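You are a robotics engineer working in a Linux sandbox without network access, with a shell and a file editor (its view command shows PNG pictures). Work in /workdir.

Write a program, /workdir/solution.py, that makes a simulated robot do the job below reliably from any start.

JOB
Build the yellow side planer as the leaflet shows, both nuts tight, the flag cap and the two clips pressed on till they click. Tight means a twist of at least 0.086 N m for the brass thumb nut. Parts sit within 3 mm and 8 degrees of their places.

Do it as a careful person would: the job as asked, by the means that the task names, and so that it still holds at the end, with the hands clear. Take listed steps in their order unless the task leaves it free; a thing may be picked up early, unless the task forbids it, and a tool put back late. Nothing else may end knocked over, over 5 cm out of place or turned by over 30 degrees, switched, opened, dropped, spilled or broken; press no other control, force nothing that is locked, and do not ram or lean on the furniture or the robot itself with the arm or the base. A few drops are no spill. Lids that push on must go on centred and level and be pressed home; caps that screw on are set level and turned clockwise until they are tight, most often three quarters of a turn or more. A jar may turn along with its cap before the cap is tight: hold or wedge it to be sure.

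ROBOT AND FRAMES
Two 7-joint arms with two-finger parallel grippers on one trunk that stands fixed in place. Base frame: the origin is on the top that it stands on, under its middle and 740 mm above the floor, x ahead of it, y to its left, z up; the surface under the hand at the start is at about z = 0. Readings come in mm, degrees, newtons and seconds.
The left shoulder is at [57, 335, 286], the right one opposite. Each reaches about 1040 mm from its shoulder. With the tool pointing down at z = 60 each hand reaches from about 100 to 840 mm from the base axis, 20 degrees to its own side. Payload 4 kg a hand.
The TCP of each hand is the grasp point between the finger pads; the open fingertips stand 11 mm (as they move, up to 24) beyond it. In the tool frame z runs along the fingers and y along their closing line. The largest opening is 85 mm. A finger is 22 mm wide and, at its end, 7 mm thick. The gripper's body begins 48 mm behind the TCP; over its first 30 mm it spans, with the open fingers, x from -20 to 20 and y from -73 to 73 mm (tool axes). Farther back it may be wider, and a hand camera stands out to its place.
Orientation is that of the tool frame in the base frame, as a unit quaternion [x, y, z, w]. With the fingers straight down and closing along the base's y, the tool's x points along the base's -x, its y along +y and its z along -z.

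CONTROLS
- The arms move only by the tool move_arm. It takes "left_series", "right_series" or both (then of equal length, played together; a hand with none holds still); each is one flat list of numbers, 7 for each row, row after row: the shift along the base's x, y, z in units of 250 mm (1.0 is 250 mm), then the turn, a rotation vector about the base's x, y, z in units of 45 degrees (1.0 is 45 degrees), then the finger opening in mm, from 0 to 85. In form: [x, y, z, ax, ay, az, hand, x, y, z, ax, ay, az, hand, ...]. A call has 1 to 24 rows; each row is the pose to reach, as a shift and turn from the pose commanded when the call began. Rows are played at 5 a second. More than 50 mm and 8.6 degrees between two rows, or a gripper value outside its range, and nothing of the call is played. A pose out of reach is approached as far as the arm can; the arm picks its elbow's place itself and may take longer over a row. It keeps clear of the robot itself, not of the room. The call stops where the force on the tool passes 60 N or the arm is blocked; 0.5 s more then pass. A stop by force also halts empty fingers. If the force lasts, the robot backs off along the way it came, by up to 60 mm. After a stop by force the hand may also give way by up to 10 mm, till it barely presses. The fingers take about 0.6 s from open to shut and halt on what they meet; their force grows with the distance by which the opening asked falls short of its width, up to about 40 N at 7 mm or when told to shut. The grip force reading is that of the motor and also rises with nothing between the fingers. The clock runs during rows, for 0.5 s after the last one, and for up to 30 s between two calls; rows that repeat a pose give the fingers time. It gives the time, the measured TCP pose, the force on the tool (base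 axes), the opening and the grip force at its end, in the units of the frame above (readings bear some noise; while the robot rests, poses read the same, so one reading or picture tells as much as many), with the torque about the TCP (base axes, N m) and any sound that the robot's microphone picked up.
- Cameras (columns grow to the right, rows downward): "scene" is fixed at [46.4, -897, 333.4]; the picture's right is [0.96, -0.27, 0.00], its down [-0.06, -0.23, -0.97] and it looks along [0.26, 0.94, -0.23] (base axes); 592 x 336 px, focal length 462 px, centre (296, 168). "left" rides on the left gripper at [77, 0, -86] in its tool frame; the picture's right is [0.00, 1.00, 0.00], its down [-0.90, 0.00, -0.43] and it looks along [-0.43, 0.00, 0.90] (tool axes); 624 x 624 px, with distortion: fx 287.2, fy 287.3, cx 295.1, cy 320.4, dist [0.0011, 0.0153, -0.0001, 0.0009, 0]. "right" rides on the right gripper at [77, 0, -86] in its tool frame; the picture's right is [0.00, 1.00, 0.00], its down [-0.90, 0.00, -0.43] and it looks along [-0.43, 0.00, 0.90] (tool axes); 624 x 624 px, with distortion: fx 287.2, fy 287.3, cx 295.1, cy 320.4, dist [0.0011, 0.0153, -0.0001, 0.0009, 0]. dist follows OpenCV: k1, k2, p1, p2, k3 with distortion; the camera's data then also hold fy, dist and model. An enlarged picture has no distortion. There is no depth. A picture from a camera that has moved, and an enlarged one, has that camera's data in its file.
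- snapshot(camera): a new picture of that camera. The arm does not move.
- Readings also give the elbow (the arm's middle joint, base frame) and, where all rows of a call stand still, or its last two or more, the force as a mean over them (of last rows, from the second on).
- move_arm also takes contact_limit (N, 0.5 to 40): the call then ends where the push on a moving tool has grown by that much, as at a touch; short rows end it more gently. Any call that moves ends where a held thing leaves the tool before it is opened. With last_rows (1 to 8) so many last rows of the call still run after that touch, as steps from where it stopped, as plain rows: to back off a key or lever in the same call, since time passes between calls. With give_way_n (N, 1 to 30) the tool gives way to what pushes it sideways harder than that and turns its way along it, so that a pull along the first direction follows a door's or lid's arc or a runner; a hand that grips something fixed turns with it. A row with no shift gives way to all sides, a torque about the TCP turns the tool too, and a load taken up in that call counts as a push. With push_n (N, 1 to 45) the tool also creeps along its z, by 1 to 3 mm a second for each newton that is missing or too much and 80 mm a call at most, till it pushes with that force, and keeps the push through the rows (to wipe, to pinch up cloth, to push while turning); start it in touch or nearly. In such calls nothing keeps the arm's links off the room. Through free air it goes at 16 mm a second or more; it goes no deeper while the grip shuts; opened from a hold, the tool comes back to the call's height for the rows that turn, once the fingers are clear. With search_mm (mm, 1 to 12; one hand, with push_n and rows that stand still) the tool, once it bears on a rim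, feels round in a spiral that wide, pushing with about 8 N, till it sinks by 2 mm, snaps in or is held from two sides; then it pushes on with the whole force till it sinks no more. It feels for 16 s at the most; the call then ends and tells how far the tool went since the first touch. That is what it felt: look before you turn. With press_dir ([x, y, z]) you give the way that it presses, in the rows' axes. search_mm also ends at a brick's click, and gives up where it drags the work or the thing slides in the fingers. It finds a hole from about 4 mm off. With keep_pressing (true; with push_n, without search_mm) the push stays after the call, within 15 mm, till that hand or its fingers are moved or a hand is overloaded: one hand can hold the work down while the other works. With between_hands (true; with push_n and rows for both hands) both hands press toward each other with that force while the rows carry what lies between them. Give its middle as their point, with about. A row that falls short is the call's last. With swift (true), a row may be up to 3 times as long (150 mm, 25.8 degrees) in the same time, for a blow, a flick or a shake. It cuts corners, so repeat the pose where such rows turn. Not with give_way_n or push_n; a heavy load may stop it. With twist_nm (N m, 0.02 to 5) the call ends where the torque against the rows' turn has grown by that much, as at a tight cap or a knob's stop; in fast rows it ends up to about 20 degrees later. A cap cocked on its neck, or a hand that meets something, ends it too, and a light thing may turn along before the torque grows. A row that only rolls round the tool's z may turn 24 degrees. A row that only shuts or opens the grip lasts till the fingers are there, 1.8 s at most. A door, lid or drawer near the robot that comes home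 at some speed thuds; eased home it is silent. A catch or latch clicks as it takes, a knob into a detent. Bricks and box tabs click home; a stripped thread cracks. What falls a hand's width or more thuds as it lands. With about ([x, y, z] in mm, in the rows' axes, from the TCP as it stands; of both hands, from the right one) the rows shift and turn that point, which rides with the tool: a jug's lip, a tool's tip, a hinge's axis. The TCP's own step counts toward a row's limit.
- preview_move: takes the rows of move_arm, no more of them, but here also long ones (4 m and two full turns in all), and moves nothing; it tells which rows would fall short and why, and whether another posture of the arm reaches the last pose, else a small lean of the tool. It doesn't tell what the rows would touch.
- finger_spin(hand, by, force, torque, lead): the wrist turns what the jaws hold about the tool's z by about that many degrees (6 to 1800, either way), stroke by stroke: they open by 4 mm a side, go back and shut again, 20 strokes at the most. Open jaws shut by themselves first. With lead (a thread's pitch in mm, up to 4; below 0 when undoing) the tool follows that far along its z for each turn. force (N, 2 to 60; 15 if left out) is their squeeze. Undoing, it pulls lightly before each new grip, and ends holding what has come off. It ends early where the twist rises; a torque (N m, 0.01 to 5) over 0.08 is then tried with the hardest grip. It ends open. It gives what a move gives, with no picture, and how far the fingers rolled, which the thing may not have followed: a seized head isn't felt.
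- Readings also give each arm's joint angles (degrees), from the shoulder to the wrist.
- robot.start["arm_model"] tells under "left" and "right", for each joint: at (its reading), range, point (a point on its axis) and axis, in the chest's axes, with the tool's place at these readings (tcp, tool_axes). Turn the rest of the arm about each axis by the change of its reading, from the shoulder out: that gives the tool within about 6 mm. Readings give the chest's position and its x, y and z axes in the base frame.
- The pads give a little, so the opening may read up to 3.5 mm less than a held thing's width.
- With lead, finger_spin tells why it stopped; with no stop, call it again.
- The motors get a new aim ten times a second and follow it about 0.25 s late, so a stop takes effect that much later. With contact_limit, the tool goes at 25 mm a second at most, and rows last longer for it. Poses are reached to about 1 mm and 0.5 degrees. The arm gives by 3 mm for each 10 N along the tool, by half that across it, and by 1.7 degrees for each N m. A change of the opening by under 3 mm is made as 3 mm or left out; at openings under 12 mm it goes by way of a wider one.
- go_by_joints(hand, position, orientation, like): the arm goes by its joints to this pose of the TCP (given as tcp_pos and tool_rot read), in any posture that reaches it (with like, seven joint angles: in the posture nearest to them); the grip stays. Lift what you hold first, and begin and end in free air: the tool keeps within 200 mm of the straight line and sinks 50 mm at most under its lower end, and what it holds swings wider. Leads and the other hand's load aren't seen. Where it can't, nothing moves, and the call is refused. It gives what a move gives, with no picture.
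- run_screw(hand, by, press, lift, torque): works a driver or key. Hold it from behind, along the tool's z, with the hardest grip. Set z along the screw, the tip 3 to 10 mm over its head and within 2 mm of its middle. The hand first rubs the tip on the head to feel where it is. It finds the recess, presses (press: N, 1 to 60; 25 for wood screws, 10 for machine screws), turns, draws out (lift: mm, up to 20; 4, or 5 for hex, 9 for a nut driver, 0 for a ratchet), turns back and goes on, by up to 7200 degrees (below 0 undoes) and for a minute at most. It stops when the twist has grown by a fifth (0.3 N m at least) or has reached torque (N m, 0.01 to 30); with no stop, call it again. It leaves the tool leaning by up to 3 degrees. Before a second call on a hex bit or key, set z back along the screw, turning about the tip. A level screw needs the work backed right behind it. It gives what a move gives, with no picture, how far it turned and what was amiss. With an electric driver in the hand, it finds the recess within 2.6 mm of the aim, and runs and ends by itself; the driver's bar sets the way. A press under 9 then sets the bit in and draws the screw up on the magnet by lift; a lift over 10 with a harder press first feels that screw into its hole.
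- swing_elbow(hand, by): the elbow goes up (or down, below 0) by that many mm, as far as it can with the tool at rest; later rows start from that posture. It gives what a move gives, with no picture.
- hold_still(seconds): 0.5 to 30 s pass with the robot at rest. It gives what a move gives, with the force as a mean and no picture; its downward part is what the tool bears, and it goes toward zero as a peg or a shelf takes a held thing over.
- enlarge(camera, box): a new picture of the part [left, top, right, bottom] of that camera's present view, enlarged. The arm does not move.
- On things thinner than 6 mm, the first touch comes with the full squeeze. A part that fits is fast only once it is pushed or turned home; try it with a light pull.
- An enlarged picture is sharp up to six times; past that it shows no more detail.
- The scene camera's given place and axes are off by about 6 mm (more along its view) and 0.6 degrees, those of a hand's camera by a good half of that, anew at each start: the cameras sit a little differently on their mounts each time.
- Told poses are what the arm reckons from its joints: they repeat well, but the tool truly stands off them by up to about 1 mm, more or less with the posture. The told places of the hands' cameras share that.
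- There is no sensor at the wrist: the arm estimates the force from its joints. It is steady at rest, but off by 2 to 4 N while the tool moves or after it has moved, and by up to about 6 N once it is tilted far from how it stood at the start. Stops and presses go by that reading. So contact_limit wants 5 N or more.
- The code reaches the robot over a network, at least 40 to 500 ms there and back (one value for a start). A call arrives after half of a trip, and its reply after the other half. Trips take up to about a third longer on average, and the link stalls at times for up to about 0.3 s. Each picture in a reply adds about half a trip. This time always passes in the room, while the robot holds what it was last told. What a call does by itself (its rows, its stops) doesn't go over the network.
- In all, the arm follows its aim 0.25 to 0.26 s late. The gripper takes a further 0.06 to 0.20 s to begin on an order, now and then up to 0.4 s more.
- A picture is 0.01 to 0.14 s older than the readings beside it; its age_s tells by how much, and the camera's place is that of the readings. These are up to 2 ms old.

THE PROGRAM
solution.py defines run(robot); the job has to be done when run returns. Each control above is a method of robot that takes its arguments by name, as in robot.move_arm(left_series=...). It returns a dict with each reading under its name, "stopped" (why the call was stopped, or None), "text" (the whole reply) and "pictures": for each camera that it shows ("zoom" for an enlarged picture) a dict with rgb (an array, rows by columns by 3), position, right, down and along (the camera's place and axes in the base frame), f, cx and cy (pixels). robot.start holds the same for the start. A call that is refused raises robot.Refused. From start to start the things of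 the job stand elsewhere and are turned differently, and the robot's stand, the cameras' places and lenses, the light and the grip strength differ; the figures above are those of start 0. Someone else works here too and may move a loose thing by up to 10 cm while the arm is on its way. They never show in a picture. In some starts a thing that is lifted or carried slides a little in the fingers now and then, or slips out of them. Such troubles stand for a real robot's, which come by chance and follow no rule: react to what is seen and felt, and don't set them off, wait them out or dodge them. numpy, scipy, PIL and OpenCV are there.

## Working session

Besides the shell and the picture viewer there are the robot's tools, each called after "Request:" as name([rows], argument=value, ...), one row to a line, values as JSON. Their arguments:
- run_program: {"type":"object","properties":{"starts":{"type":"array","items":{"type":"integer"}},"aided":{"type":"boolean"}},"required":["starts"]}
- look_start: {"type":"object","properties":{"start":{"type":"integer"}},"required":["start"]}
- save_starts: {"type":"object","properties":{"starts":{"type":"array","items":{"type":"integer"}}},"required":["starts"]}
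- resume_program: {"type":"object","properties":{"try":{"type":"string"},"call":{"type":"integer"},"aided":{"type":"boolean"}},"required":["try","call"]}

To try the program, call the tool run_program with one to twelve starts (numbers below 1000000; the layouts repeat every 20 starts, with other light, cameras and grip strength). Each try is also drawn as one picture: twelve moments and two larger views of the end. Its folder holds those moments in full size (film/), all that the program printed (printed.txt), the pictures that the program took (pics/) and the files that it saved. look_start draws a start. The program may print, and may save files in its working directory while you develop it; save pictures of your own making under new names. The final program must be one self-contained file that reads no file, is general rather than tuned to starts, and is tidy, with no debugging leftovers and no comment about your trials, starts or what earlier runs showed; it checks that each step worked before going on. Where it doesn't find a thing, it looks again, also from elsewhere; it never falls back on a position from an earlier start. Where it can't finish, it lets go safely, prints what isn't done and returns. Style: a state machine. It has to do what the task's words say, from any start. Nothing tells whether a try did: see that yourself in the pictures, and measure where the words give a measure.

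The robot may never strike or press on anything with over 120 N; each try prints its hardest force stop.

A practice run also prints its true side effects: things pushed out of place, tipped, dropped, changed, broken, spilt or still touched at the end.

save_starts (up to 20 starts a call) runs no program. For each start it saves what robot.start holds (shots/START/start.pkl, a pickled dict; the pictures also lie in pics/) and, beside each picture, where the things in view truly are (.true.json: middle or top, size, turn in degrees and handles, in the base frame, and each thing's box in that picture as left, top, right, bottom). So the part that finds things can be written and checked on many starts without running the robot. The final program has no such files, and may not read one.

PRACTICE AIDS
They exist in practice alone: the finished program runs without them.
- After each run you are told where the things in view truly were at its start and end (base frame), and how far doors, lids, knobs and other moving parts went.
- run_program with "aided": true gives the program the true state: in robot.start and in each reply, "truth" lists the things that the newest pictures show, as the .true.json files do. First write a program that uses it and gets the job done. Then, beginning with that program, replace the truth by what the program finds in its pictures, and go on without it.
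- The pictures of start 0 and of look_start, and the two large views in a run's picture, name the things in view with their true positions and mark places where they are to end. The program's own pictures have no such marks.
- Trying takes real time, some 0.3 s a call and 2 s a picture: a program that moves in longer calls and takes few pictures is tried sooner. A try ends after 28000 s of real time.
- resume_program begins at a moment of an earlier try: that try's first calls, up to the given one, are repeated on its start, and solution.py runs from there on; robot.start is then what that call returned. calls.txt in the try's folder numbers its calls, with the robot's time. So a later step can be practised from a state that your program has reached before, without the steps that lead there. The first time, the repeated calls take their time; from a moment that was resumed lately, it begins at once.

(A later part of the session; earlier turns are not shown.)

Request:
run_program(starts=[120,122,125,126,129,131,132,133,135,136,137,138])

```text
start 120: the program ran to its end; ended at 1737 s after 553 calls; force stops 0; side effects: none; picture: runs/033_start120/film.png
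truly, at the start (base frame, mm): ballast slug middle [163.0, 206.0, 9.0], turned -47.0 degrees; ballast slug middle [190.0, 150.0, 9.0], turned -174.0 degrees; ballast slug middle [196.0, 221.0, 9.0], turned 10.0 degrees; ballast slug middle [282.0, 214.0, 27.0], turned 62.0 degrees; short foam float middle [335.0, 300.0, 27.0], turned -90.0 degrees; long foam float middle [335.0, 180.0, 27.0], turned -90.0 degrees; planer cover middle [448.0, 211.0, 33.0], turned 89.0 degrees; tow arm middle [472.0, -8.0, 48.0], turned -37.0 degrees; tail bracket middle [494.0, -303.0, 34.0], turned 34.0 degrees; strike flag middle [376.0, -294.0, 31.0], turned -180.0 degrees; red release clip middle [214.0, -39.0, 25.0], turned 115.0 degrees; blue release clip middle [283.0, -398.0, 25.0], turned 159.0 degrees; brass thumb nut middle [413.0, -118.0, 25.0], turned -87.0 degrees; brass thumb nut middle [212.0, -125.0, 25.0], turned 116.0 degrees; flag cap middle [152.0, -14.0, 6.0], turned 167.0 degrees; planer hull middle [330.0, -40.0, 39.0], turned -90.0 degrees
truly, at the end (base frame, mm): ballast slug middle [298.0, -78.0, 31.0], turned -54.0 degrees; ballast slug middle [297.0, -128.0, 31.0], turned 176.0 degrees; ballast slug middle [300.0, 22.0, 31.0], turned 12.0 degrees; ballast slug middle [299.0, -28.0, 31.0], turned 58.0 degrees; short foam float middle [344.0, 26.0, 31.0], turned -91.0 degrees; long foam float middle [342.0, -77.0, 31.0], turned -91.0 degrees; planer cover middle [330.0, -38.0, 47.0], turned -91.0 degrees; tow arm middle [345.0, 10.0, 74.0], turned -92.0 degrees; tail bracket middle [341.0, -129.0, 60.0], turned -92.0 degrees; strike flag middle [391.0, -78.0, 48.0], turned -91.0 degrees; red release clip middle [345.0, 29.0, 116.0], turned 89.0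 degrees; blue release clip middle [342.0, -111.0, 88.0], turned -90.0 degrees; brass thumb nut middle [341.0, -147.0, 57.0], turned -98.0 degrees; brass thumb nut middle [343.0, -9.0, 57.0], turned 105.0 degrees; flag cap middle [338.0, -59.0, 60.0], turned 160.0 degrees
GRASP: the fingers did not shut on the slug
GRASP: the left arm was stopped: stopped in row 1 (left hand): the held thing left the tool; the commanded pose is now the measured one
APPROACH: the tow arm is not where it was seen
APPROACH: the tail bracket is not where it was seen
The planer is built.
calls 553 pics 192 real 3313s cpu 143s

start 122: the program ran to its end; ended at 1322 s after 499 calls; force stops 0; side effects: none; picture: runs/033_start122/film.png
truly, at the start (base frame, mm): ballast slug middle [316.0, 235.0, 27.0], turned 55.0 degrees; ballast slug middle [135.0, 206.0, 9.0], turned -176.0 degrees; ballast slug middle [121.0, 242.0, 9.0], turned 23.0 degrees; ballast slug middle [117.0, 209.0, 9.0], turned 3.0 degrees; short foam float middle [129.0, 122.0, 9.0], turned -163.0 degrees; long foam float middle [286.0, 148.0, 27.0], turned 113.0 degrees; planer cover middle [405.0, 155.0, 33.0], turned -90.0 degrees; tow arm middle [446.0, -279.0, 48.0], turned -91.0 degrees; tail bracket middle [450.0, -396.0, 34.0], turned -37.0 degrees; strike flag middle [327.0, -344.0, 31.0], turned -180.0 degrees; red release clip middle [134.0, -161.0, 7.0], turned -106.0 degrees; blue release clip middle [176.0, -424.0, 25.0], turned -132.0 degrees; brass thumb nut middle [374.0, -200.0, 25.0], turned 14.0 degrees; brass thumb nut middle [112.0, -255.0, 7.0], turned 137.0 degrees; planer leaflet middle [575.0, -90.0, 133.0], turned -90.0 degrees; planer project board middle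 [310.0, -90.0, 14.0], turned -90.0 degrees
truly, at the end (base frame, mm): ballast slug middle [247.0, -179.0, 31.0], turned 59.0 degrees; long foam float middle [292.0, -127.0, 31.0], turned 89.0 degrees; planer cover middle [280.0, -90.0, 47.0], turned -91.0 degrees; tow arm middle [294.0, -42.0, 74.0], turned -90.0 degrees; tail bracket middle [291.0, -180.0, 60.0], turned -91.0 degrees; strike flag middle [340.0, -130.0, 48.0], turned -92.0 degrees; red release clip middle [294.0, -22.0, 116.0], turned -92.0 degrees; blue release clip middle [291.0, -162.0, 88.0], turned -91.0 degrees; brass thumb nut middle [294.0, -60.0, 57.0], turned 0.0 degrees; brass thumb nut middle [291.0, -198.0, 57.0], turned 131.0 degrees
The planer is built.
calls 499 pics 163 real 2848s cpu 154s

start 125: the program ran to its end; ended at 1115 s after 471 calls; force stops 0; side effects: none; picture: runs/033_start125/film.png
truly, at the start (base frame, mm): ballast slug middle [384.0, 283.0, 27.0], turned 97.0 degrees; ballast slug middle [180.0, 300.0, 9.0], turned -161.0 degrees; ballast slug middle [355.0, 204.0, 27.0], turned -2.0 degrees; ballast slug middle [242.0, 319.0, 27.0], turned 128.0 degrees; short foam float middle [151.0, 186.0, 9.0], turned 10.0 degrees; long foam float middle [258.0, 198.0, 27.0], turned -179.0 degrees; planer cover middle [455.0, 255.0, 33.0], turned -90.0 degrees; tow arm middle [479.0, -161.0, 48.0], turned -73.0 degrees; tail bracket middle [494.0, -247.0, 34.0], turned -165.0 degrees; strike flag middle [376.0, -244.0, 31.0], turned -180.0 degrees; red release clip middle [237.0, -49.0, 25.0], turned -130.0 degrees; blue release clip middle [149.0, -337.0, 7.0], turned 162.0 degrees; brass thumb nut middle [448.0, -18.0, 25.0],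 turned 57.0 degrees; brass thumb nut middle [183.0, -94.0, 7.0], turned -51.0 degrees; planer leaflet middle [632.0, 1.0, 133.0], turned -88.0 degrees; planer hull middle [330.0, 10.0, 39.0], turned -90.0 degrees
truly, at the end (base frame, mm): ballast slug middle [298.0, -80.0, 31.0], turned 97.0 degrees; ballast slug middle [299.0, 70.0, 31.0], turned -162.0 degrees; ballast slug middle [298.0, -31.0, 31.0], turned -11.0 degrees; ballast slug middle [299.0, 20.0, 31.0], turned 134.0 degrees; short foam float middle [343.0, 74.0, 31.0], turned 90.0 degrees; long foam float middle [343.0, -28.0, 31.0], turned -90.0 degrees; planer cover middle [330.0, 9.0, 47.0], turned -90.0 degrees; tow arm middle [342.0, 57.0, 74.0], turned -88.0 degrees; tail bracket middle [343.0, -82.0, 60.0], turned -91.0 degrees; strike flag middle [391.0, -30.0, 48.0], turned -91.0 degrees; red release clip middle [342.0, 77.0, 116.0], turned 90.0 degrees; blue release clip middle [343.0, -63.0, 88.0], turned 89.0 degrees; brass thumb nut middle [343.0, 39.0, 57.0], turned 43.0 degrees; brass thumb nut middle [343.0, -99.0, 57.0], turned -75.0 degrees
The planer is built.
calls 471 pics 142 real 2454s cpu 114s

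start 126: the program ran to its end; ended at 1154 s after 489 calls; force stops 0; side effects: none; picture: runs/033_start126/film.png
truly, at the start (base frame, mm): ballast slug middle [380.0, 139.0, 27.0], turned 95.0 degrees; ballast slug middle [177.0, 100.0, 9.0], turned -95.0 degrees; ballast slug middle [237.0, 138.0, 27.0], turned -166.0 degrees; ballast slug middle [316.0, 236.0, 27.0], turned -167.0 degrees; short foam float middle [171.0, 163.0, 9.0], turned 51.0 degrees; long foam float middle [335.0, 130.0, 27.0], turned -90.0 degrees; planer cover middle [455.0, 155.0, 33.0], turned -90.0 degrees; tow arm middle [452.0, -104.0, 48.0], turned -13.0 degrees; tail bracket middle [441.0, -397.0, 34.0], turned 62.0 degrees; strike flag middle [377.0, -344.0, 31.0], turned -180.0 degrees; red release clip middle [193.0, -249.0, 8.0], turned -117.0 degrees; blue release clip middle [291.0, -399.0, 25.0], turned 73.0 degrees; brass thumb nut middle [470.0, -241.0, 25.0], turned 72.0 degrees; brass thumb nut middle [177.0, -200.0, 7.0], turned 90.0 degrees; flag cap middle [151.0, -316.0, 6.0], turned -149.0 degrees; planer leaflet middle [625.0, -90.0, 133.0], turned -90.0 degrees
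truly, at the end (base frame, mm): ballast slug middle [298.0, -179.0, 31.0], turned 90.0 degrees; ballast slug middle [299.0, -129.0, 31.0], turned -97.0 degrees; ballast slug middle [299.0, -79.0, 31.0], turned -161.0 degrees; ballast slug middle [300.0, -29.0, 31.0], turned -168.0 degrees; short foam float middle [344.0, -24.0, 31.0], turned -91.0 degrees; long foam float middle [343.0, -127.0, 31.0], turned -91.0 degrees; planer cover middle [330.0, -89.0, 47.0], turned -91.0 degrees; tow arm middle [344.0, -41.0, 74.0], turned -92.0 degrees; tail bracket middle [342.0, -180.0, 60.0], turned -91.0 degrees; strike flag middle [391.0, -129.0, 48.0], turned -91.0 degrees; red release clip middle [345.0, -21.0, 116.0], turned 89.0 degrees; blue release clip middle [343.0, -161.0, 88.0], turned 90.0 degrees; brass thumb nut middle [344.0, -60.0, 57.0], turned 45.0 degrees; brass thumb nut middle [342.0, -198.0, 57.0], turned 68.0 degrees; flag cap middle [338.0, -109.0, 60.0], turned -176.0 degrees
The planer is built.
calls 489 pics 140 real 2463s cpu 83s

start 129: the program ran to its end; ended at 1442 s after 540 calls; force stops 0; side effects: none; picture: runs/033_start129/film.png
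truly, at the start (base frame, mm): ballast slug middle [151.0, 306.0, 9.0], turned 55.0 degrees; ballast slug middle [188.0, 233.0, 9.0], turned -23.0 degrees; ballast slug middle [319.0, 186.0, 27.0], turned -43.0 degrees; ballast slug middle [214.0, 349.0, 27.0], turned -80.0 degrees; short foam float middle [335.0, 350.0, 27.0], turned -90.0 degrees; long foam float middle [335.0, 259.0, 27.0], turned -172.0 degrees; planer cover middle [455.0, 255.0, 33.0], turned -90.0 degrees; tow arm middle [489.0, -211.0, 48.0], turned -94.0 degrees; tail bracket middle [445.0, -328.0, 34.0], turned -146.0 degrees; strike flag middle [377.0, -244.0, 31.0], turned -180.0 degrees; red release clip middle [173.0, -1.0, 7.0], turned 19.0 degrees; blue release clip middle [221.0, -319.0, 25.0], turned -115.0 degrees; brass thumb nut middle [398.0, 19.0, 25.0], turned -5.0 degrees; brass thumb nut middle [166.0, -141.0, 7.0], turned 169.0 degrees; flag cap middle [183.0, 86.0, 6.0], turned 111.0 degrees; planer hull middle [330.0, 10.0, 39.0], turned -90.0 degrees
truly, at the end (base frame, mm): ballast slug middle [298.0, -79.0, 31.0], turned -49.0 degrees; short foam float middle [343.0, 77.0, 31.0], turned -90.0 degrees; long foam float middle [343.0, -26.0, 31.0], turned -91.0 degrees; planer cover middle [330.0, 12.0, 47.0], turned -91.0 degrees; tow arm middle [343.0, 60.0, 74.0], turned -93.0 degrees; tail bracket middle [342.0, -79.0, 60.0], turned -91.0 degrees; strike flag middle [391.0, -28.0, 48.0], turned -91.0 degrees; blue release clip middle [342.0, -60.0, 88.0], turned -90.0 degrees; brass thumb nut middle [342.0, -97.0, 57.0], turned -15.0 degrees
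GRASP: the right arm was stopped: stopped in row 4 (right hand): the held thing left the tool; the commanded pose is now the measured one
CARRY: the left arm was stopped: stopped in row 4 (left hand): the held thing left the tool; the commanded pose is now the measured one
The planer is built.
calls 540 pics 183 real 3032s cpu 181s

start 131: the program ran to its end; ended at 1435 s after 551 calls; force stops 0; side effects: none; picture: runs/033_start131/film.png
truly, at the start (base frame, mm): ballast slug middle [198.0, 252.0, 9.0], turned 57.0 degrees; ballast slug middle [388.0, 284.0, 27.0], turned 21.0 degrees; ballast slug middle [174.0, 313.0, 9.0], turned 39.0 degrees; ballast slug middle [263.0, 285.0, 27.0], turned 69.0 degrees; short foam float middle [318.0, 342.0, 27.0], turned -173.0 degrees; long foam float middle [335.0, 230.0, 27.0], turned -90.0 degrees; planer cover middle [455.0, 255.0, 33.0], turned -90.0 degrees; tow arm middle [461.0, -181.0, 48.0], turned 26.0 degrees; tail bracket middle [504.0, -315.0, 34.0], turned 39.0 degrees; strike flag middle [376.0, -244.0, 31.0], turned -180.0 degrees; red release clip middle [240.0, -72.0, 25.0], turned 90.0 degrees; blue release clip middle [186.0, -329.0, 7.0], turned -139.0 degrees; brass thumb nut middle [459.0, 103.0, 25.0], turned 156.0 degrees; brass thumb nut middle [173.0, -197.0, 7.0], turned 65.0 degrees; flag cap middle [220.0, -226.0, 24.0], turned -122.0 degrees; planer leaflet middle [630.0, 4.0, 133.0], turned -89.0 degrees
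truly, at the end (base frame, mm): ballast slug middle [297.0, -78.0, 31.0], turned 20.0 degrees; ballast slug middle [298.0, -28.0, 31.0], turned 75.0 degrees; short foam float middle [344.0, 76.0, 31.0], turned 179.0 degrees; long foam float middle [342.0, -26.0, 31.0], turned -91.0 degrees; planer cover middle [330.0, 11.0, 47.0], turned -91.0 degrees; tow arm middle [344.0, 60.0, 74.0], turned -92.0 degrees; tail bracket middle [341.0, -79.0, 60.0], turned -93.0 degrees; strike flag middle [391.0, -29.0, 48.0], turned -92.0 degrees; red release clip middle [345.0, 79.0, 116.0], turned 89.0 degrees; blue release clip middle [342.0, -61.0, 88.0], turned -91.0 degrees; brass thumb nut middle [344.0, 41.0, 57.0], turned 138.0 degrees; brass thumb nut middle [340.0, -97.0, 57.0], turned 49.0 degrees; flag cap middle [338.0, -9.0, 60.0], turned -117.0 degrees
GRASP: the left arm was stopped: stopped in row 2 (left hand): the held thing left the tool; the commanded pose is now the measured one
CARRY: the long foam float has slipped out of the fingers
CARRY: the long foam float has slipped out of the fingers
The planer is built.
calls 551 pics 195 real 3017s cpu 148s

start 132: the program ran to its end; ended at 3110 s after 918 calls; force stops 0; side effects: none; picture: runs/033_start132/film.png
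truly, at the start (base frame, mm): ballast slug middle [331.0, 290.0, 27.0], turned 162.0 degrees; ballast slug middle [166.0, 219.0, 27.0], turned -123.0 degrees; ballast slug middle [144.0, 291.0, 9.0], turned 24.0 degrees; ballast slug middle [165.0, 184.0, 27.0], turned 173.0 degrees; short foam float middle [104.0, 212.0, 9.0], turned -16.0 degrees; long foam float middle [285.0, 180.0, 27.0], turned -90.0 degrees; planer cover middle [405.0, 205.0, 33.0], turned -90.0 degrees; tow arm middle [407.0, -175.0, 48.0], turned 43.0 degrees; tail bracket middle [486.0, -406.0, 25.0], turned 1.0 degrees; strike flag middle [327.0, -294.0, 31.0], turned -180.0 degrees; red release clip middle [216.0, -253.0, 25.0], turned -10.0 degrees; blue release clip middle [142.0, -378.0, 7.0], turned 150.0 degrees; brass thumb nut middle [351.0, 51.0, 25.0], turned -148.0 degrees; brass thumb nut middle [104.0, -171.0, 7.0], turned -139.0 degrees; flag cap middle [138.0, -215.0, 6.0], turned 50.0 degrees; planer hull middle [280.0, -40.0, 39.0], turned -90.0 degrees
truly, at the end (base frame, mm): ballast slug middle [248.0, -127.0, 31.0], turned 161.0 degrees; ballast slug middle [249.0, -27.0, 31.0], turned -123.0 degrees; ballast slug middle [250.0, 23.0, 31.0], turned 31.0 degrees; ballast slug middle [249.0, -78.0, 31.0], turned 167.0 degrees; short foam float middle [295.0, 26.0, 31.0], turned 89.0 degrees; long foam float middle [293.0, -76.0, 31.0], turned -91.0 degrees; planer cover middle [281.0, -38.0, 47.0], turned -91.0 degrees; tow arm middle [295.0, 10.0, 74.0], turned -92.0 degrees; tail bracket middle [292.0, -129.0, 60.0], turned -92.0 degrees; strike flag middle [342.0, -78.0, 48.0], turned -92.0 degrees; red release clip middle [296.0, 30.0, 116.0], turned -92.0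 degrees; blue release clip middle [124.0, -364.0, 8.0], turned -135.0 degrees; brass thumb nut middle [294.0, -9.0, 57.0], turned 122.0 degrees; brass thumb nut middle [292.0, -147.0, 57.0], turned -160.0 degrees; flag cap middle [288.0, -58.0, 60.0], turned 54.0 degrees
RELEASE: the slug is caught above its seat; it is taken anew
GRASP: the left arm was stopped: stopped in row 3 (left hand): the held thing left the tool; the commanded pose is now the measured one
RECOVER: the left arm was stopped: stopped in row 2 (left hand): the held thing left the tool; the commanded pose is now the measured one
CARRY: the long foam float has slipped out of the fingers
CARRY: the left arm was stopped: stopped in row 8 (left hand): the held thing left the tool; the commanded pose is now the measured one
CARRY: the blue clip has slipped out of the fingers
== NO PLAN blue clip 36s
GRASP: the fingers met something on their way down to the blue clip
== NO PLAN blue clip 40s
APPROACH: the blue clip is not where it was seen
== NO PLAN blue clip 39s
APPROACH: the right arm fell short
SURVEY: the right arm was stopped: stopped (right hand): the arm was blocked (hand on the robot's body); the commanded pose is now the measured one
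== NO PLAN blue clip 38s
== NO PLAN blue clip 46s
CHOOSE: the blue clip lies where no hand can take it
== NO PLAN blue clip 33s
APPROACH: the right arm fell short
== NO PLAN blue clip 33s
GRASP: the right arm fell short
== NO PLAN blue clip 30s
APPROACH: the right arm fell short
== NO PLAN blue clip 33s
== NO PLAN blue clip 37s
CHOOSE: the blue clip lies where no hand can take it
== NO PLAN blue clip 33s
APPROACH: the right arm fell short
Not done: blue clip
calls 918 pics 295 real 5400s cpu 879s

start 133: the program ran to its end; ended at 1218 s after 515 calls; force stops 0; side effects: none; picture: runs/033_start133/film.png
truly, at the start (base frame, mm): ballast slug middle [387.0, 203.0, 27.0], turned 172.0 degrees; ballast slug middle [153.0, 143.0, 9.0], turned -141.0 degrees; ballast slug middle [188.0, 189.0, 9.0], turned -147.0 degrees; ballast slug middle [259.0, 229.0, 27.0], turned 150.0 degrees; short foam float middle [235.0, 294.0, 27.0], turned 88.0 degrees; long foam float middle [333.0, 140.0, 27.0], turned -3.0 degrees; planer cover middle [455.0, 205.0, 33.0], turned -90.0 degrees; tow arm middle [479.0, -44.0, 48.0], turned -116.0 degrees; tail bracket middle [463.0, -307.0, 34.0], turned 141.0 degrees; strike flag middle [377.0, -294.0, 31.0], turned -180.0 degrees; red release clip middle [171.0, -245.0, 7.0], turned -64.0 degrees; blue release clip middle [185.0, -378.0, 7.0], turned 162.0 degrees; brass thumb nut middle [478.0, -118.0, 25.0], turned -56.0 degrees; brass thumb nut middle [158.0, -188.0, 7.0], turned 75.0 degrees; flag cap middle [235.0, -4.0, 24.0], turned 174.0 degrees; planer leaflet middle [624.0, -70.0, 133.0], turned -90.0 degrees
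truly, at the end (base frame, mm): ballast slug middle [297.0, -129.0, 31.0], turned 176.0 degrees; ballast slug middle [298.0, -28.0, 31.0], turned -138.0 degrees; ballast slug middle [299.0, 22.0, 31.0], turned 155.0 degrees; short foam float middle [343.0, 27.0, 31.0], turned 89.0 degrees; long foam float middle [342.0, -76.0, 31.0], turned -90.0 degrees; planer cover middle [329.0, -39.0, 47.0], turned -91.0 degrees; tow arm middle [342.0, 9.0, 74.0], turned -89.0 degrees; tail bracket middle [341.0, -129.0, 60.0], turned -91.0 degrees; strike flag middle [391.0, -78.0, 48.0], turned -91.0 degrees; red release clip middle [342.0, 29.0, 116.0], turned -91.0 degrees; blue release clip middle [341.0, -111.0, 88.0], turned 90.0 degrees; brass thumb nut middle [343.0, -9.0, 57.0], turned -76.0 degrees; brass thumb nut middle [341.0, -147.0, 57.0], turned 62.0 degrees; flag cap middle [337.0, -59.0, 60.0], turned 179.0 degrees
APPROACH: the cover is not where it was seen
The planer is built.
calls 515 pics 154 real 2811s cpu 76s

start 135: the program ran to its end; ended at 1388 s after 563 calls; force stops 0; side effects: none; picture: runs/033_start135/film.png
truly, at the start (base frame, mm): ballast slug middle [176.0, 277.0, 7.0], turned 89.0 degrees; ballast slug middle [389.0, 199.0, 27.0], turned 11.0 degrees; ballast slug middle [336.0, 189.0, 27.0], turned -43.0 degrees; short foam float middle [269.0, 341.0, 27.0], turned 178.0 degrees; long foam float middle [164.0, 202.0, 19.0], turned -180.0 degrees; planer cover middle [455.0, 255.0, 33.0], turned -90.0 degrees; tow arm middle [414.0, -148.0, 48.0], turned 166.0 degrees; tail bracket middle [493.0, -359.0, 34.0], turned -13.0 degrees; strike flag middle [377.0, -244.0, 31.0], turned -180.0 degrees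; red release clip middle [316.0, -238.0, 25.0], turned -62.0 degrees; blue release clip middle [269.0, -303.0, 25.0], turned 23.0 degrees; brass thumb nut middle [491.0, -87.0, 25.0], turned -112.0 degrees; brass thumb nut middle [259.0, -17.0, 25.0], turned -84.0 degrees; flag cap middle [177.0, -78.0, 7.0], turned -85.0 degrees; planer hull middle [330.0, 10.0, 39.0], turned -90.0 degrees; planer project board middle [360.0, 10.0, 14.0], turned -90.0 degrees
truly, at the end (base frame, mm): ballast slug middle [299.0, -30.0, 31.0], turned 9.0 degrees; ballast slug middle [299.0, -80.0, 31.0], turned -44.0 degrees; short foam float middle [344.0, 75.0, 31.0], turned -90.0 degrees; long foam float middle [343.0, -28.0, 31.0], turned -90.0 degrees; planer cover middle [330.0, 9.0, 47.0], turned -90.0 degrees; tow arm middle [343.0, 58.0, 74.0], turned -89.0 degrees; tail bracket middle [343.0, -81.0, 60.0], turned -91.0 degrees; strike flag middle [392.0, -30.0, 48.0], turned -91.0 degrees; blue release clip middle [344.0, -62.0, 88.0], turned 89.0 degrees; brass thumb nut middle [344.0, 40.0, 57.0], turned -138.0 degrees; brass thumb nut middle [343.0, -98.0, 57.0], turned -105.0 degrees
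GRASP: the right arm was stopped: stopped in row 4 (right hand): the held thing left the tool; the commanded pose is now the measured one
APPROACH: the cover is not where it was seen
CARRY: the right arm was stopped: stopped in row 11 (right hand): the held thing left the tool; the commanded pose is now the measured one
The planer is built.
calls 563 pics 180 real 3024s cpu 136s

start 136: the program ran to its end; ended at 2109 s after 710 calls; force stops 0; side effects: none; picture: runs/033_start136/film.png
truly, at the start (base frame, mm): ballast slug middle [168.0, 35.0, 27.0], turned 159.0 degrees; ballast slug middle [334.0, 193.0, 27.0], turned -134.0 degrees; ballast slug middle [116.0, 182.0, 9.0], turned 83.0 degrees; ballast slug middle [111.0, 60.0, 9.0], turned 175.0 degrees; short foam float middle [137.0, 126.0, 18.0], turned 175.0 degrees; long foam float middle [249.0, 178.0, 27.0], turned 124.0 degrees; planer cover middle [405.0, 105.0, 33.0], turned -90.0 degrees; tow arm middle [434.0, -148.0, 48.0], turned 25.0 degrees; tail bracket middle [304.0, -518.0, 34.0], turned -17.0 degrees; strike flag middle [326.0, -394.0, 31.0], turned -180.0 degrees; red release clip middle [148.0, -240.0, 7.0], turned 15.0 degrees; blue release clip middle [233.0, -517.0, 25.0], turned -123.0 degrees; brass thumb nut middle [393.0, -85.0, 25.0], turned 159.0 degrees; brass thumb nut middle [252.0, -396.0, 25.0], turned 18.0 degrees; flag cap middle [213.0, -199.0, 24.0], turned -47.0 degrees; planer hull middle [280.0, -140.0, 39.0], turned -90.0 degrees
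truly, at the end (base frame, mm): ballast slug middle [248.0, -179.0, 31.0], turned 156.0 degrees; ballast slug middle [248.0, -229.0, 31.0], turned -136.0 degrees; ballast slug middle [249.0, -79.0, 31.0], turned 77.0 degrees; ballast slug middle [248.0, -129.0, 31.0], turned 169.0 degrees; short foam float middle [293.0, -74.0, 31.0], turned -91.0 degrees; long foam float middle [292.0, -177.0, 31.0], turned 89.0 degrees; planer cover middle [280.0, -140.0, 47.0], turned -91.0 degrees; tow arm middle [294.0, -91.0, 74.0], turned -91.0 degrees; tail bracket middle [292.0, -230.0, 60.0], turned -92.0 degrees; strike flag middle [341.0, -180.0, 48.0], turned -91.0 degrees; red release clip middle [294.0, -72.0, 116.0], turned -91.0 degrees; blue release clip middle [292.0, -212.0, 88.0], turned -90.0 degrees; brass thumb nut middle [293.0, -110.0, 57.0], turned 143.0 degrees; brass thumb nut middle [292.0, -248.0, 57.0], turned -10.0 degrees; flag cap middle [288.0, -160.0, 60.0], turned -48.0 degrees
== NO PLAN short foam float 0s
== NO PLAN short foam float 0s
CHOOSE: the short foam float lies where no hand can take it
GRASP: the right arm was stopped: stopped in row 1 (right hand): the held thing left the tool; the commanded pose is now the measured one
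APPROACH: the tow arm is not where it was seen
CARRY: the right arm was stopped: stopped in row 22 (right hand): the held thing left the tool; the commanded pose is now the measured one
CARRY: the thumb nut has slipped out of the fingers
GRASP: the fingers did not shut on the red clip
== NO PLAN red clip 36s
APPROACH: the red clip is not where it was seen
The planer is built.
calls 710 pics 262 real 3861s cpu 286s

start 137: the program ran to its end; ended at 1194 s after 504 calls; force stops 0; side effects: none; picture: runs/033_start137/film.png
truly, at the start (base frame, mm): ballast slug middle [177.0, 205.0, 27.0], turned -142.0 degrees; ballast slug middle [152.0, 287.0, 9.0], turned -176.0 degrees; ballast slug middle [250.0, 300.0, 27.0], turned 169.0 degrees; ballast slug middle [213.0, 247.0, 27.0], turned -13.0 degrees; short foam float middle [122.0, 142.0, 9.0], turned -113.0 degrees; long foam float middle [279.0, 212.0, 27.0], turned 81.0 degrees; planer cover middle [405.0, 205.0, 33.0], turned -90.0 degrees; tow arm middle [385.0, -53.0, 48.0], turned -19.0 degrees; tail bracket middle [445.0, -287.0, 34.0], turned -84.0 degrees; strike flag middle [326.0, -294.0, 31.0], turned -180.0 degrees; red release clip middle [128.0, -269.0, 7.0], turned 40.0 degrees; blue release clip middle [223.0, -353.0, 25.0], turned -139.0 degrees; brass thumb nut middle [442.0, 10.0, 25.0], turned 22.0 degrees; brass thumb nut middle [251.0, -197.0, 25.0], turned 85.0 degrees; flag cap middle [175.0, -16.0, 24.0], turned 44.0 degrees; planer leaflet middle [575.0, -40.0, 133.0], turned -90.0 degrees
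truly, at the end (base frame, mm): ballast slug middle [249.0, -129.0, 31.0], turned -139.0 degrees; ballast slug middle [249.0, 21.0, 31.0], turned 90.0 degrees; ballast slug middle [249.0, -29.0, 31.0], turned 163.0 degrees; ballast slug middle [250.0, -79.0, 31.0], turned -13.0 degrees; short foam float middle [294.0, 26.0, 31.0], turned -180.0 degrees; long foam float middle [294.0, -76.0, 31.0], turned 90.0 degrees; planer cover middle [280.0, -39.0, 47.0], turned -90.0 degrees; tow arm middle [293.0, 10.0, 74.0], turned -91.0 degrees; tail bracket middle [294.0, -129.0, 60.0], turned -92.0 degrees; strike flag middle [342.0, -77.0, 48.0], turned -90.0 degrees; red release clip middle [293.0, 29.0, 116.0], turned 89.0 degrees; blue release clip middle [294.0, -111.0, 88.0], turned 90.0 degrees; brass thumb nut middle [293.0, -9.0, 57.0], turned -1.0 degrees; brass thumb nut middle [293.0, -147.0, 57.0], turned 56.0 degrees; flag cap middle [288.0, -59.0, 60.0], turned 48.0 degrees
GRASP: the fingers did not shut on the slug
The planer is built.
calls 504 pics 151 real 2913s cpu 135s

start 138: the program ran to its end; ended at 1323 s after 509 calls; force stops 0; side effects: none; picture: runs/033_start138/film.png
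truly, at the start (base frame, mm): ballast slug middle [150.0, 180.0, 9.0], turned -1.0 degrees; ballast slug middle [217.0, 239.0, 27.0], turned -15.0 degrees; ballast slug middle [283.0, 218.0, 27.0], turned 75.0 degrees; ballast slug middle [228.0, 196.0, 27.0], turned 76.0 degrees; short foam float middle [335.0, 300.0, 27.0], turned -90.0 degrees; long foam float middle [335.0, 180.0, 27.0], turned -90.0 degrees; planer cover middle [455.0, 205.0, 33.0], turned -90.0 degrees; tow arm middle [462.0, -231.0, 48.0], turned 76.0 degrees; tail bracket middle [388.0, -409.0, 34.0], turned -12.0 degrees; strike flag middle [376.0, -294.0, 31.0], turned -180.0 degrees; red release clip middle [254.0, -143.0, 25.0], turned 85.0 degrees; blue release clip middle [235.0, -326.0, 25.0], turned -45.0 degrees; brass thumb nut middle [426.0, -114.0, 25.0], turned 113.0 degrees; brass thumb nut middle [273.0, -190.0, 25.0], turned -21.0 degrees; flag cap middle [200.0, -131.0, 6.0], turned -98.0 degrees; planer leaflet middle [630.0, -59.0, 133.0], turned -88.0 degrees
truly, at the end (base frame, mm): ballast slug middle [299.0, 20.0, 31.0], turned -10.0 degrees; ballast slug middle [299.0, -30.0, 31.0], turned -14.0 degrees; ballast slug middle [300.0, -130.0, 31.0], turned 80.0 degrees; ballast slug middle [300.0, -80.0, 31.0], turned 79.0 degrees; short foam float middle [343.0, 26.0, 31.0], turned -90.0 degrees; long foam float middle [344.0, -77.0, 31.0], turned -90.0 degrees; planer cover middle [330.0, -40.0, 47.0], turned -89.0 degrees; tow arm middle [343.0, 9.0, 74.0], turned -90.0 degrees; tail bracket middle [345.0, -130.0, 60.0], turned -91.0 degrees; strike flag middle [392.0, -78.0, 48.0], turned -90.0 degrees; red release clip middle [343.0, 28.0, 116.0], turned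 90.0 degrees; blue release clip middle [345.0, -112.0, 88.0], turned 91.0 degrees; brass thumb nut middle [343.0, -10.0, 57.0], turned 104.0 degrees; brass thumb nut middle [344.0, -148.0, 57.0], turned -41.0 degrees; flag cap middle [338.0, -60.0, 60.0], turned -97.0 degrees
GRASP: the fingers did not shut on the slug
APPROACH: the tow arm is not where it was seen
The planer is built.
calls 509 pics 163 real 2870s cpu 130s
```

```bash
cd /workdir && cat dev/ls.sh; grep -n -E "^(==|[A-Z_]+: )" runs/033_start132/log.txt | tail -50 | cut -c1-220
```

```text
#!/bin/bash
# dev/ls.sh run 'from-pattern' lines
sed -n "/$2/,\$p" /workdir/runs/$1/log.txt | sed 's/; the commanded pose.*//; s/: the force on the tool changed.*//; s/ M\[[^]]*\]//; s/move_a/m/; s/{.contact_limit.: \([0-9]*\).0}/c\1/; s/  */ /g' | grep -v "go_by_.*dq\[[^]]*\] *$\| m[0-9]* [lr] p.*g[0-9.]* *$" | cut -c1-${4:-170} | head -${3:-60}
226:CARRY: the long foam float has slipped out of the fingers
243:== long foam [319.5 230.6  27. ] up[ 0. -0.  1.] l c1.2 lean 0/0 w49/57 g0.0   1s
271:== short foam[105.2 211.6   9. ] up[-0. -0.  1.] r c1.9 lean 20/20 w49/61 g0.0   3s
313:== cover[404.8 203.6  33.3] up[ 0. -0.  1.] l c0.5 lean 0/0 w10/22 g0.0   0s
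344:== tow arm[ 406.7 -176.8   47.4] up[-0.  0.  1.] r c0.3 lean 0/0 w12/24 g0.0   0s
375:== tail brack[ 485.9 -407.    24.1] up[0.  0.4 0.9] r c0.5 lean 11/10 w12/30 g0.0   0s
407:== thumb nut[351.2  50.2  24.3] up[-0.  0.  1.] l c0.5 lean 0/0 w18/30 g0.2   3s
486:== thumb nut[ 105.2 -171.1    6.3] up[ 0. -0.  1.] l c1.3 lean 0/0 w18/30 g0.2   1s
549:== flag[ 326.9 -294.2   29.6] up[-0.  0.  1.] r c0.6 lean 1/0 w16/28 g0.2   0s
579:== flag cap[ 139.  -215.3    6. ] up[ 0. -0.  1.] l c1.2 lean 10/10 w14/26 g0.2   1s
615:== red clip[ 216.9 -253.7   25.3] up[-1.  0. -0.] l c1.2 lean 8/10 w15/27 g0.2 VIA [400.5 145.5  25.9] up[-1.  0.  0.]  1s
630:CARRY: the left arm was stopped: stopped in row 8 (left hand): the held thing left the tool; the commanded pose is now the measured one
644:== red clip[ 326.5 -210.1   25.5] up[ 0.  1. -0.] r c3.1 lean 2/0 w16/28 g2.0 VIA [410.9 142.7  25.9] up[0. 1. 0.]  2s
666:== red clip[400.5 124.6  26. ] up[0. 1. 0.] r c5.1 lean 45/45 w14/38 g0.9   6s
673:== red clip[399.6 123.5  25.8] up[-0.  1. -0.] l c1.8 lean 0/0 w14/26 g0.7 VIA [418.6 135.   25.9] up[0. 1. 0.]  2s
697:== red clip[400.5 124.6  26. ] up[0. 1. 0.] l c4.2 lean 30/60 w14/26 g0.9   0s
721:== red clip[400.5 124.6  26. ] up[0. 1. 0.] l c4.1 lean 30/60 w14/26 g0.9   0s
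742:== red clip[401.3 124.9  25.7] up[-0.  1. -0.] l c6.4 lean 45/45 w16/40 g2.2   12s
747:== red clip[401.9 124.8  25.5] up[-0.  1. -0.] l c1.8 lean 0/0 w14/26 g0.7 VIA [400.5 103.8  25.9] up[0. 1. 0.]  1s
771:== red clip[400.5 124.6  26. ] up[0. 1. 0.] l c6.3 lean 45/45 w16/40 g2.2   13s
807:== blue clip[ 142.5 -378.     7.8] up[-1.  0. -0.] r c7.6 lean 37/37 w42/54 g4.2 VIA [390.1 106.5  25.9] up[-1.  0.  0.] skew 7s
821:CARRY: the blue clip has slipped out of the fingers
836:== NO PLAN blue clip 36s
837:== blue clip[ 125.  -364.4    7.5] up[-0.  1. -0.] r c9.9 lean 45/45 w42/47 g3.0 VIA [382.5 114.2  25.9] up[0. 1. 0.]  33s
846:GRASP: the fingers met something on their way down to the blue clip
859:== NO PLAN blue clip 40s
860:== blue clip[ 124.8 -364.4    7.5] up[ 0.  1. -0.] r c11.2 lean 37/37 w42/60 g4.2 VIA [390.1 106.5  25.9] up[0. 1. 0.] skew 47s
868:APPROACH: the blue clip is not where it was seen
900:== NO PLAN blue clip 39s
901:== blue clip[ 124.8 -364.1    7.5] up[ 0.  1. -0.] r c12.3 lean 47/45 w42/54 g4.2 VIA [382.5 114.2  25.9] up[0. 1. 0.] skew 39s
905:APPROACH: the right arm fell short
909:SURVEY: the right arm was stopped: stopped (right hand): the arm was blocked (hand on the robot's body); the commanded pose is now the measured one
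940:== NO PLAN blue clip 38s
941:== NO PLAN blue clip 46s
942:CHOOSE: the blue clip lies where no hand can take it
972:== NO PLAN blue clip 33s
973:== blue clip[ 124.9 -364.3    7.5] up[-0.  1. -0.] r c9.9 lean 45/45 w42/47 g3.0 VIA [382.5 114.2  25.9] up[0. 1. 0.]  37s
979:APPROACH: the right arm fell short
1010:== NO PLAN blue clip 33s
1011:== blue clip[ 124.9 -364.3    7.5] up[ 0.  1. -0.] r c11.2 lean 37/37 w42/60 g4.2 VIA [390.1 106.5  25.9] up[0. 1. 0.] skew 37s
1023:GRASP: the right arm fell short
1055:== NO PLAN blue clip 30s
1056:== blue clip[ 125.1 -364.3    7.5] up[ 0.  1. -0.] r c12.3 lean 47/45 w42/54 g4.2 VIA [382.5 114.2  25.9] up[0. 1. 0.] skew 32s
1060:APPROACH: the right arm fell short
1091:== NO PLAN blue clip 33s
1092:== NO PLAN blue clip 37s
1093:CHOOSE: the blue clip lies where no hand can take it
1123:== NO PLAN blue clip 33s
1124:== blue clip[ 124.8 -364.4    7.5] up[ 0.  1. -0.] r c9.9 lean 45/45 w42/47 g3.0 VIA [382.5 114.2  25.9] up[0. 1. 0.]  36s
1130:APPROACH: the right arm fell short
```

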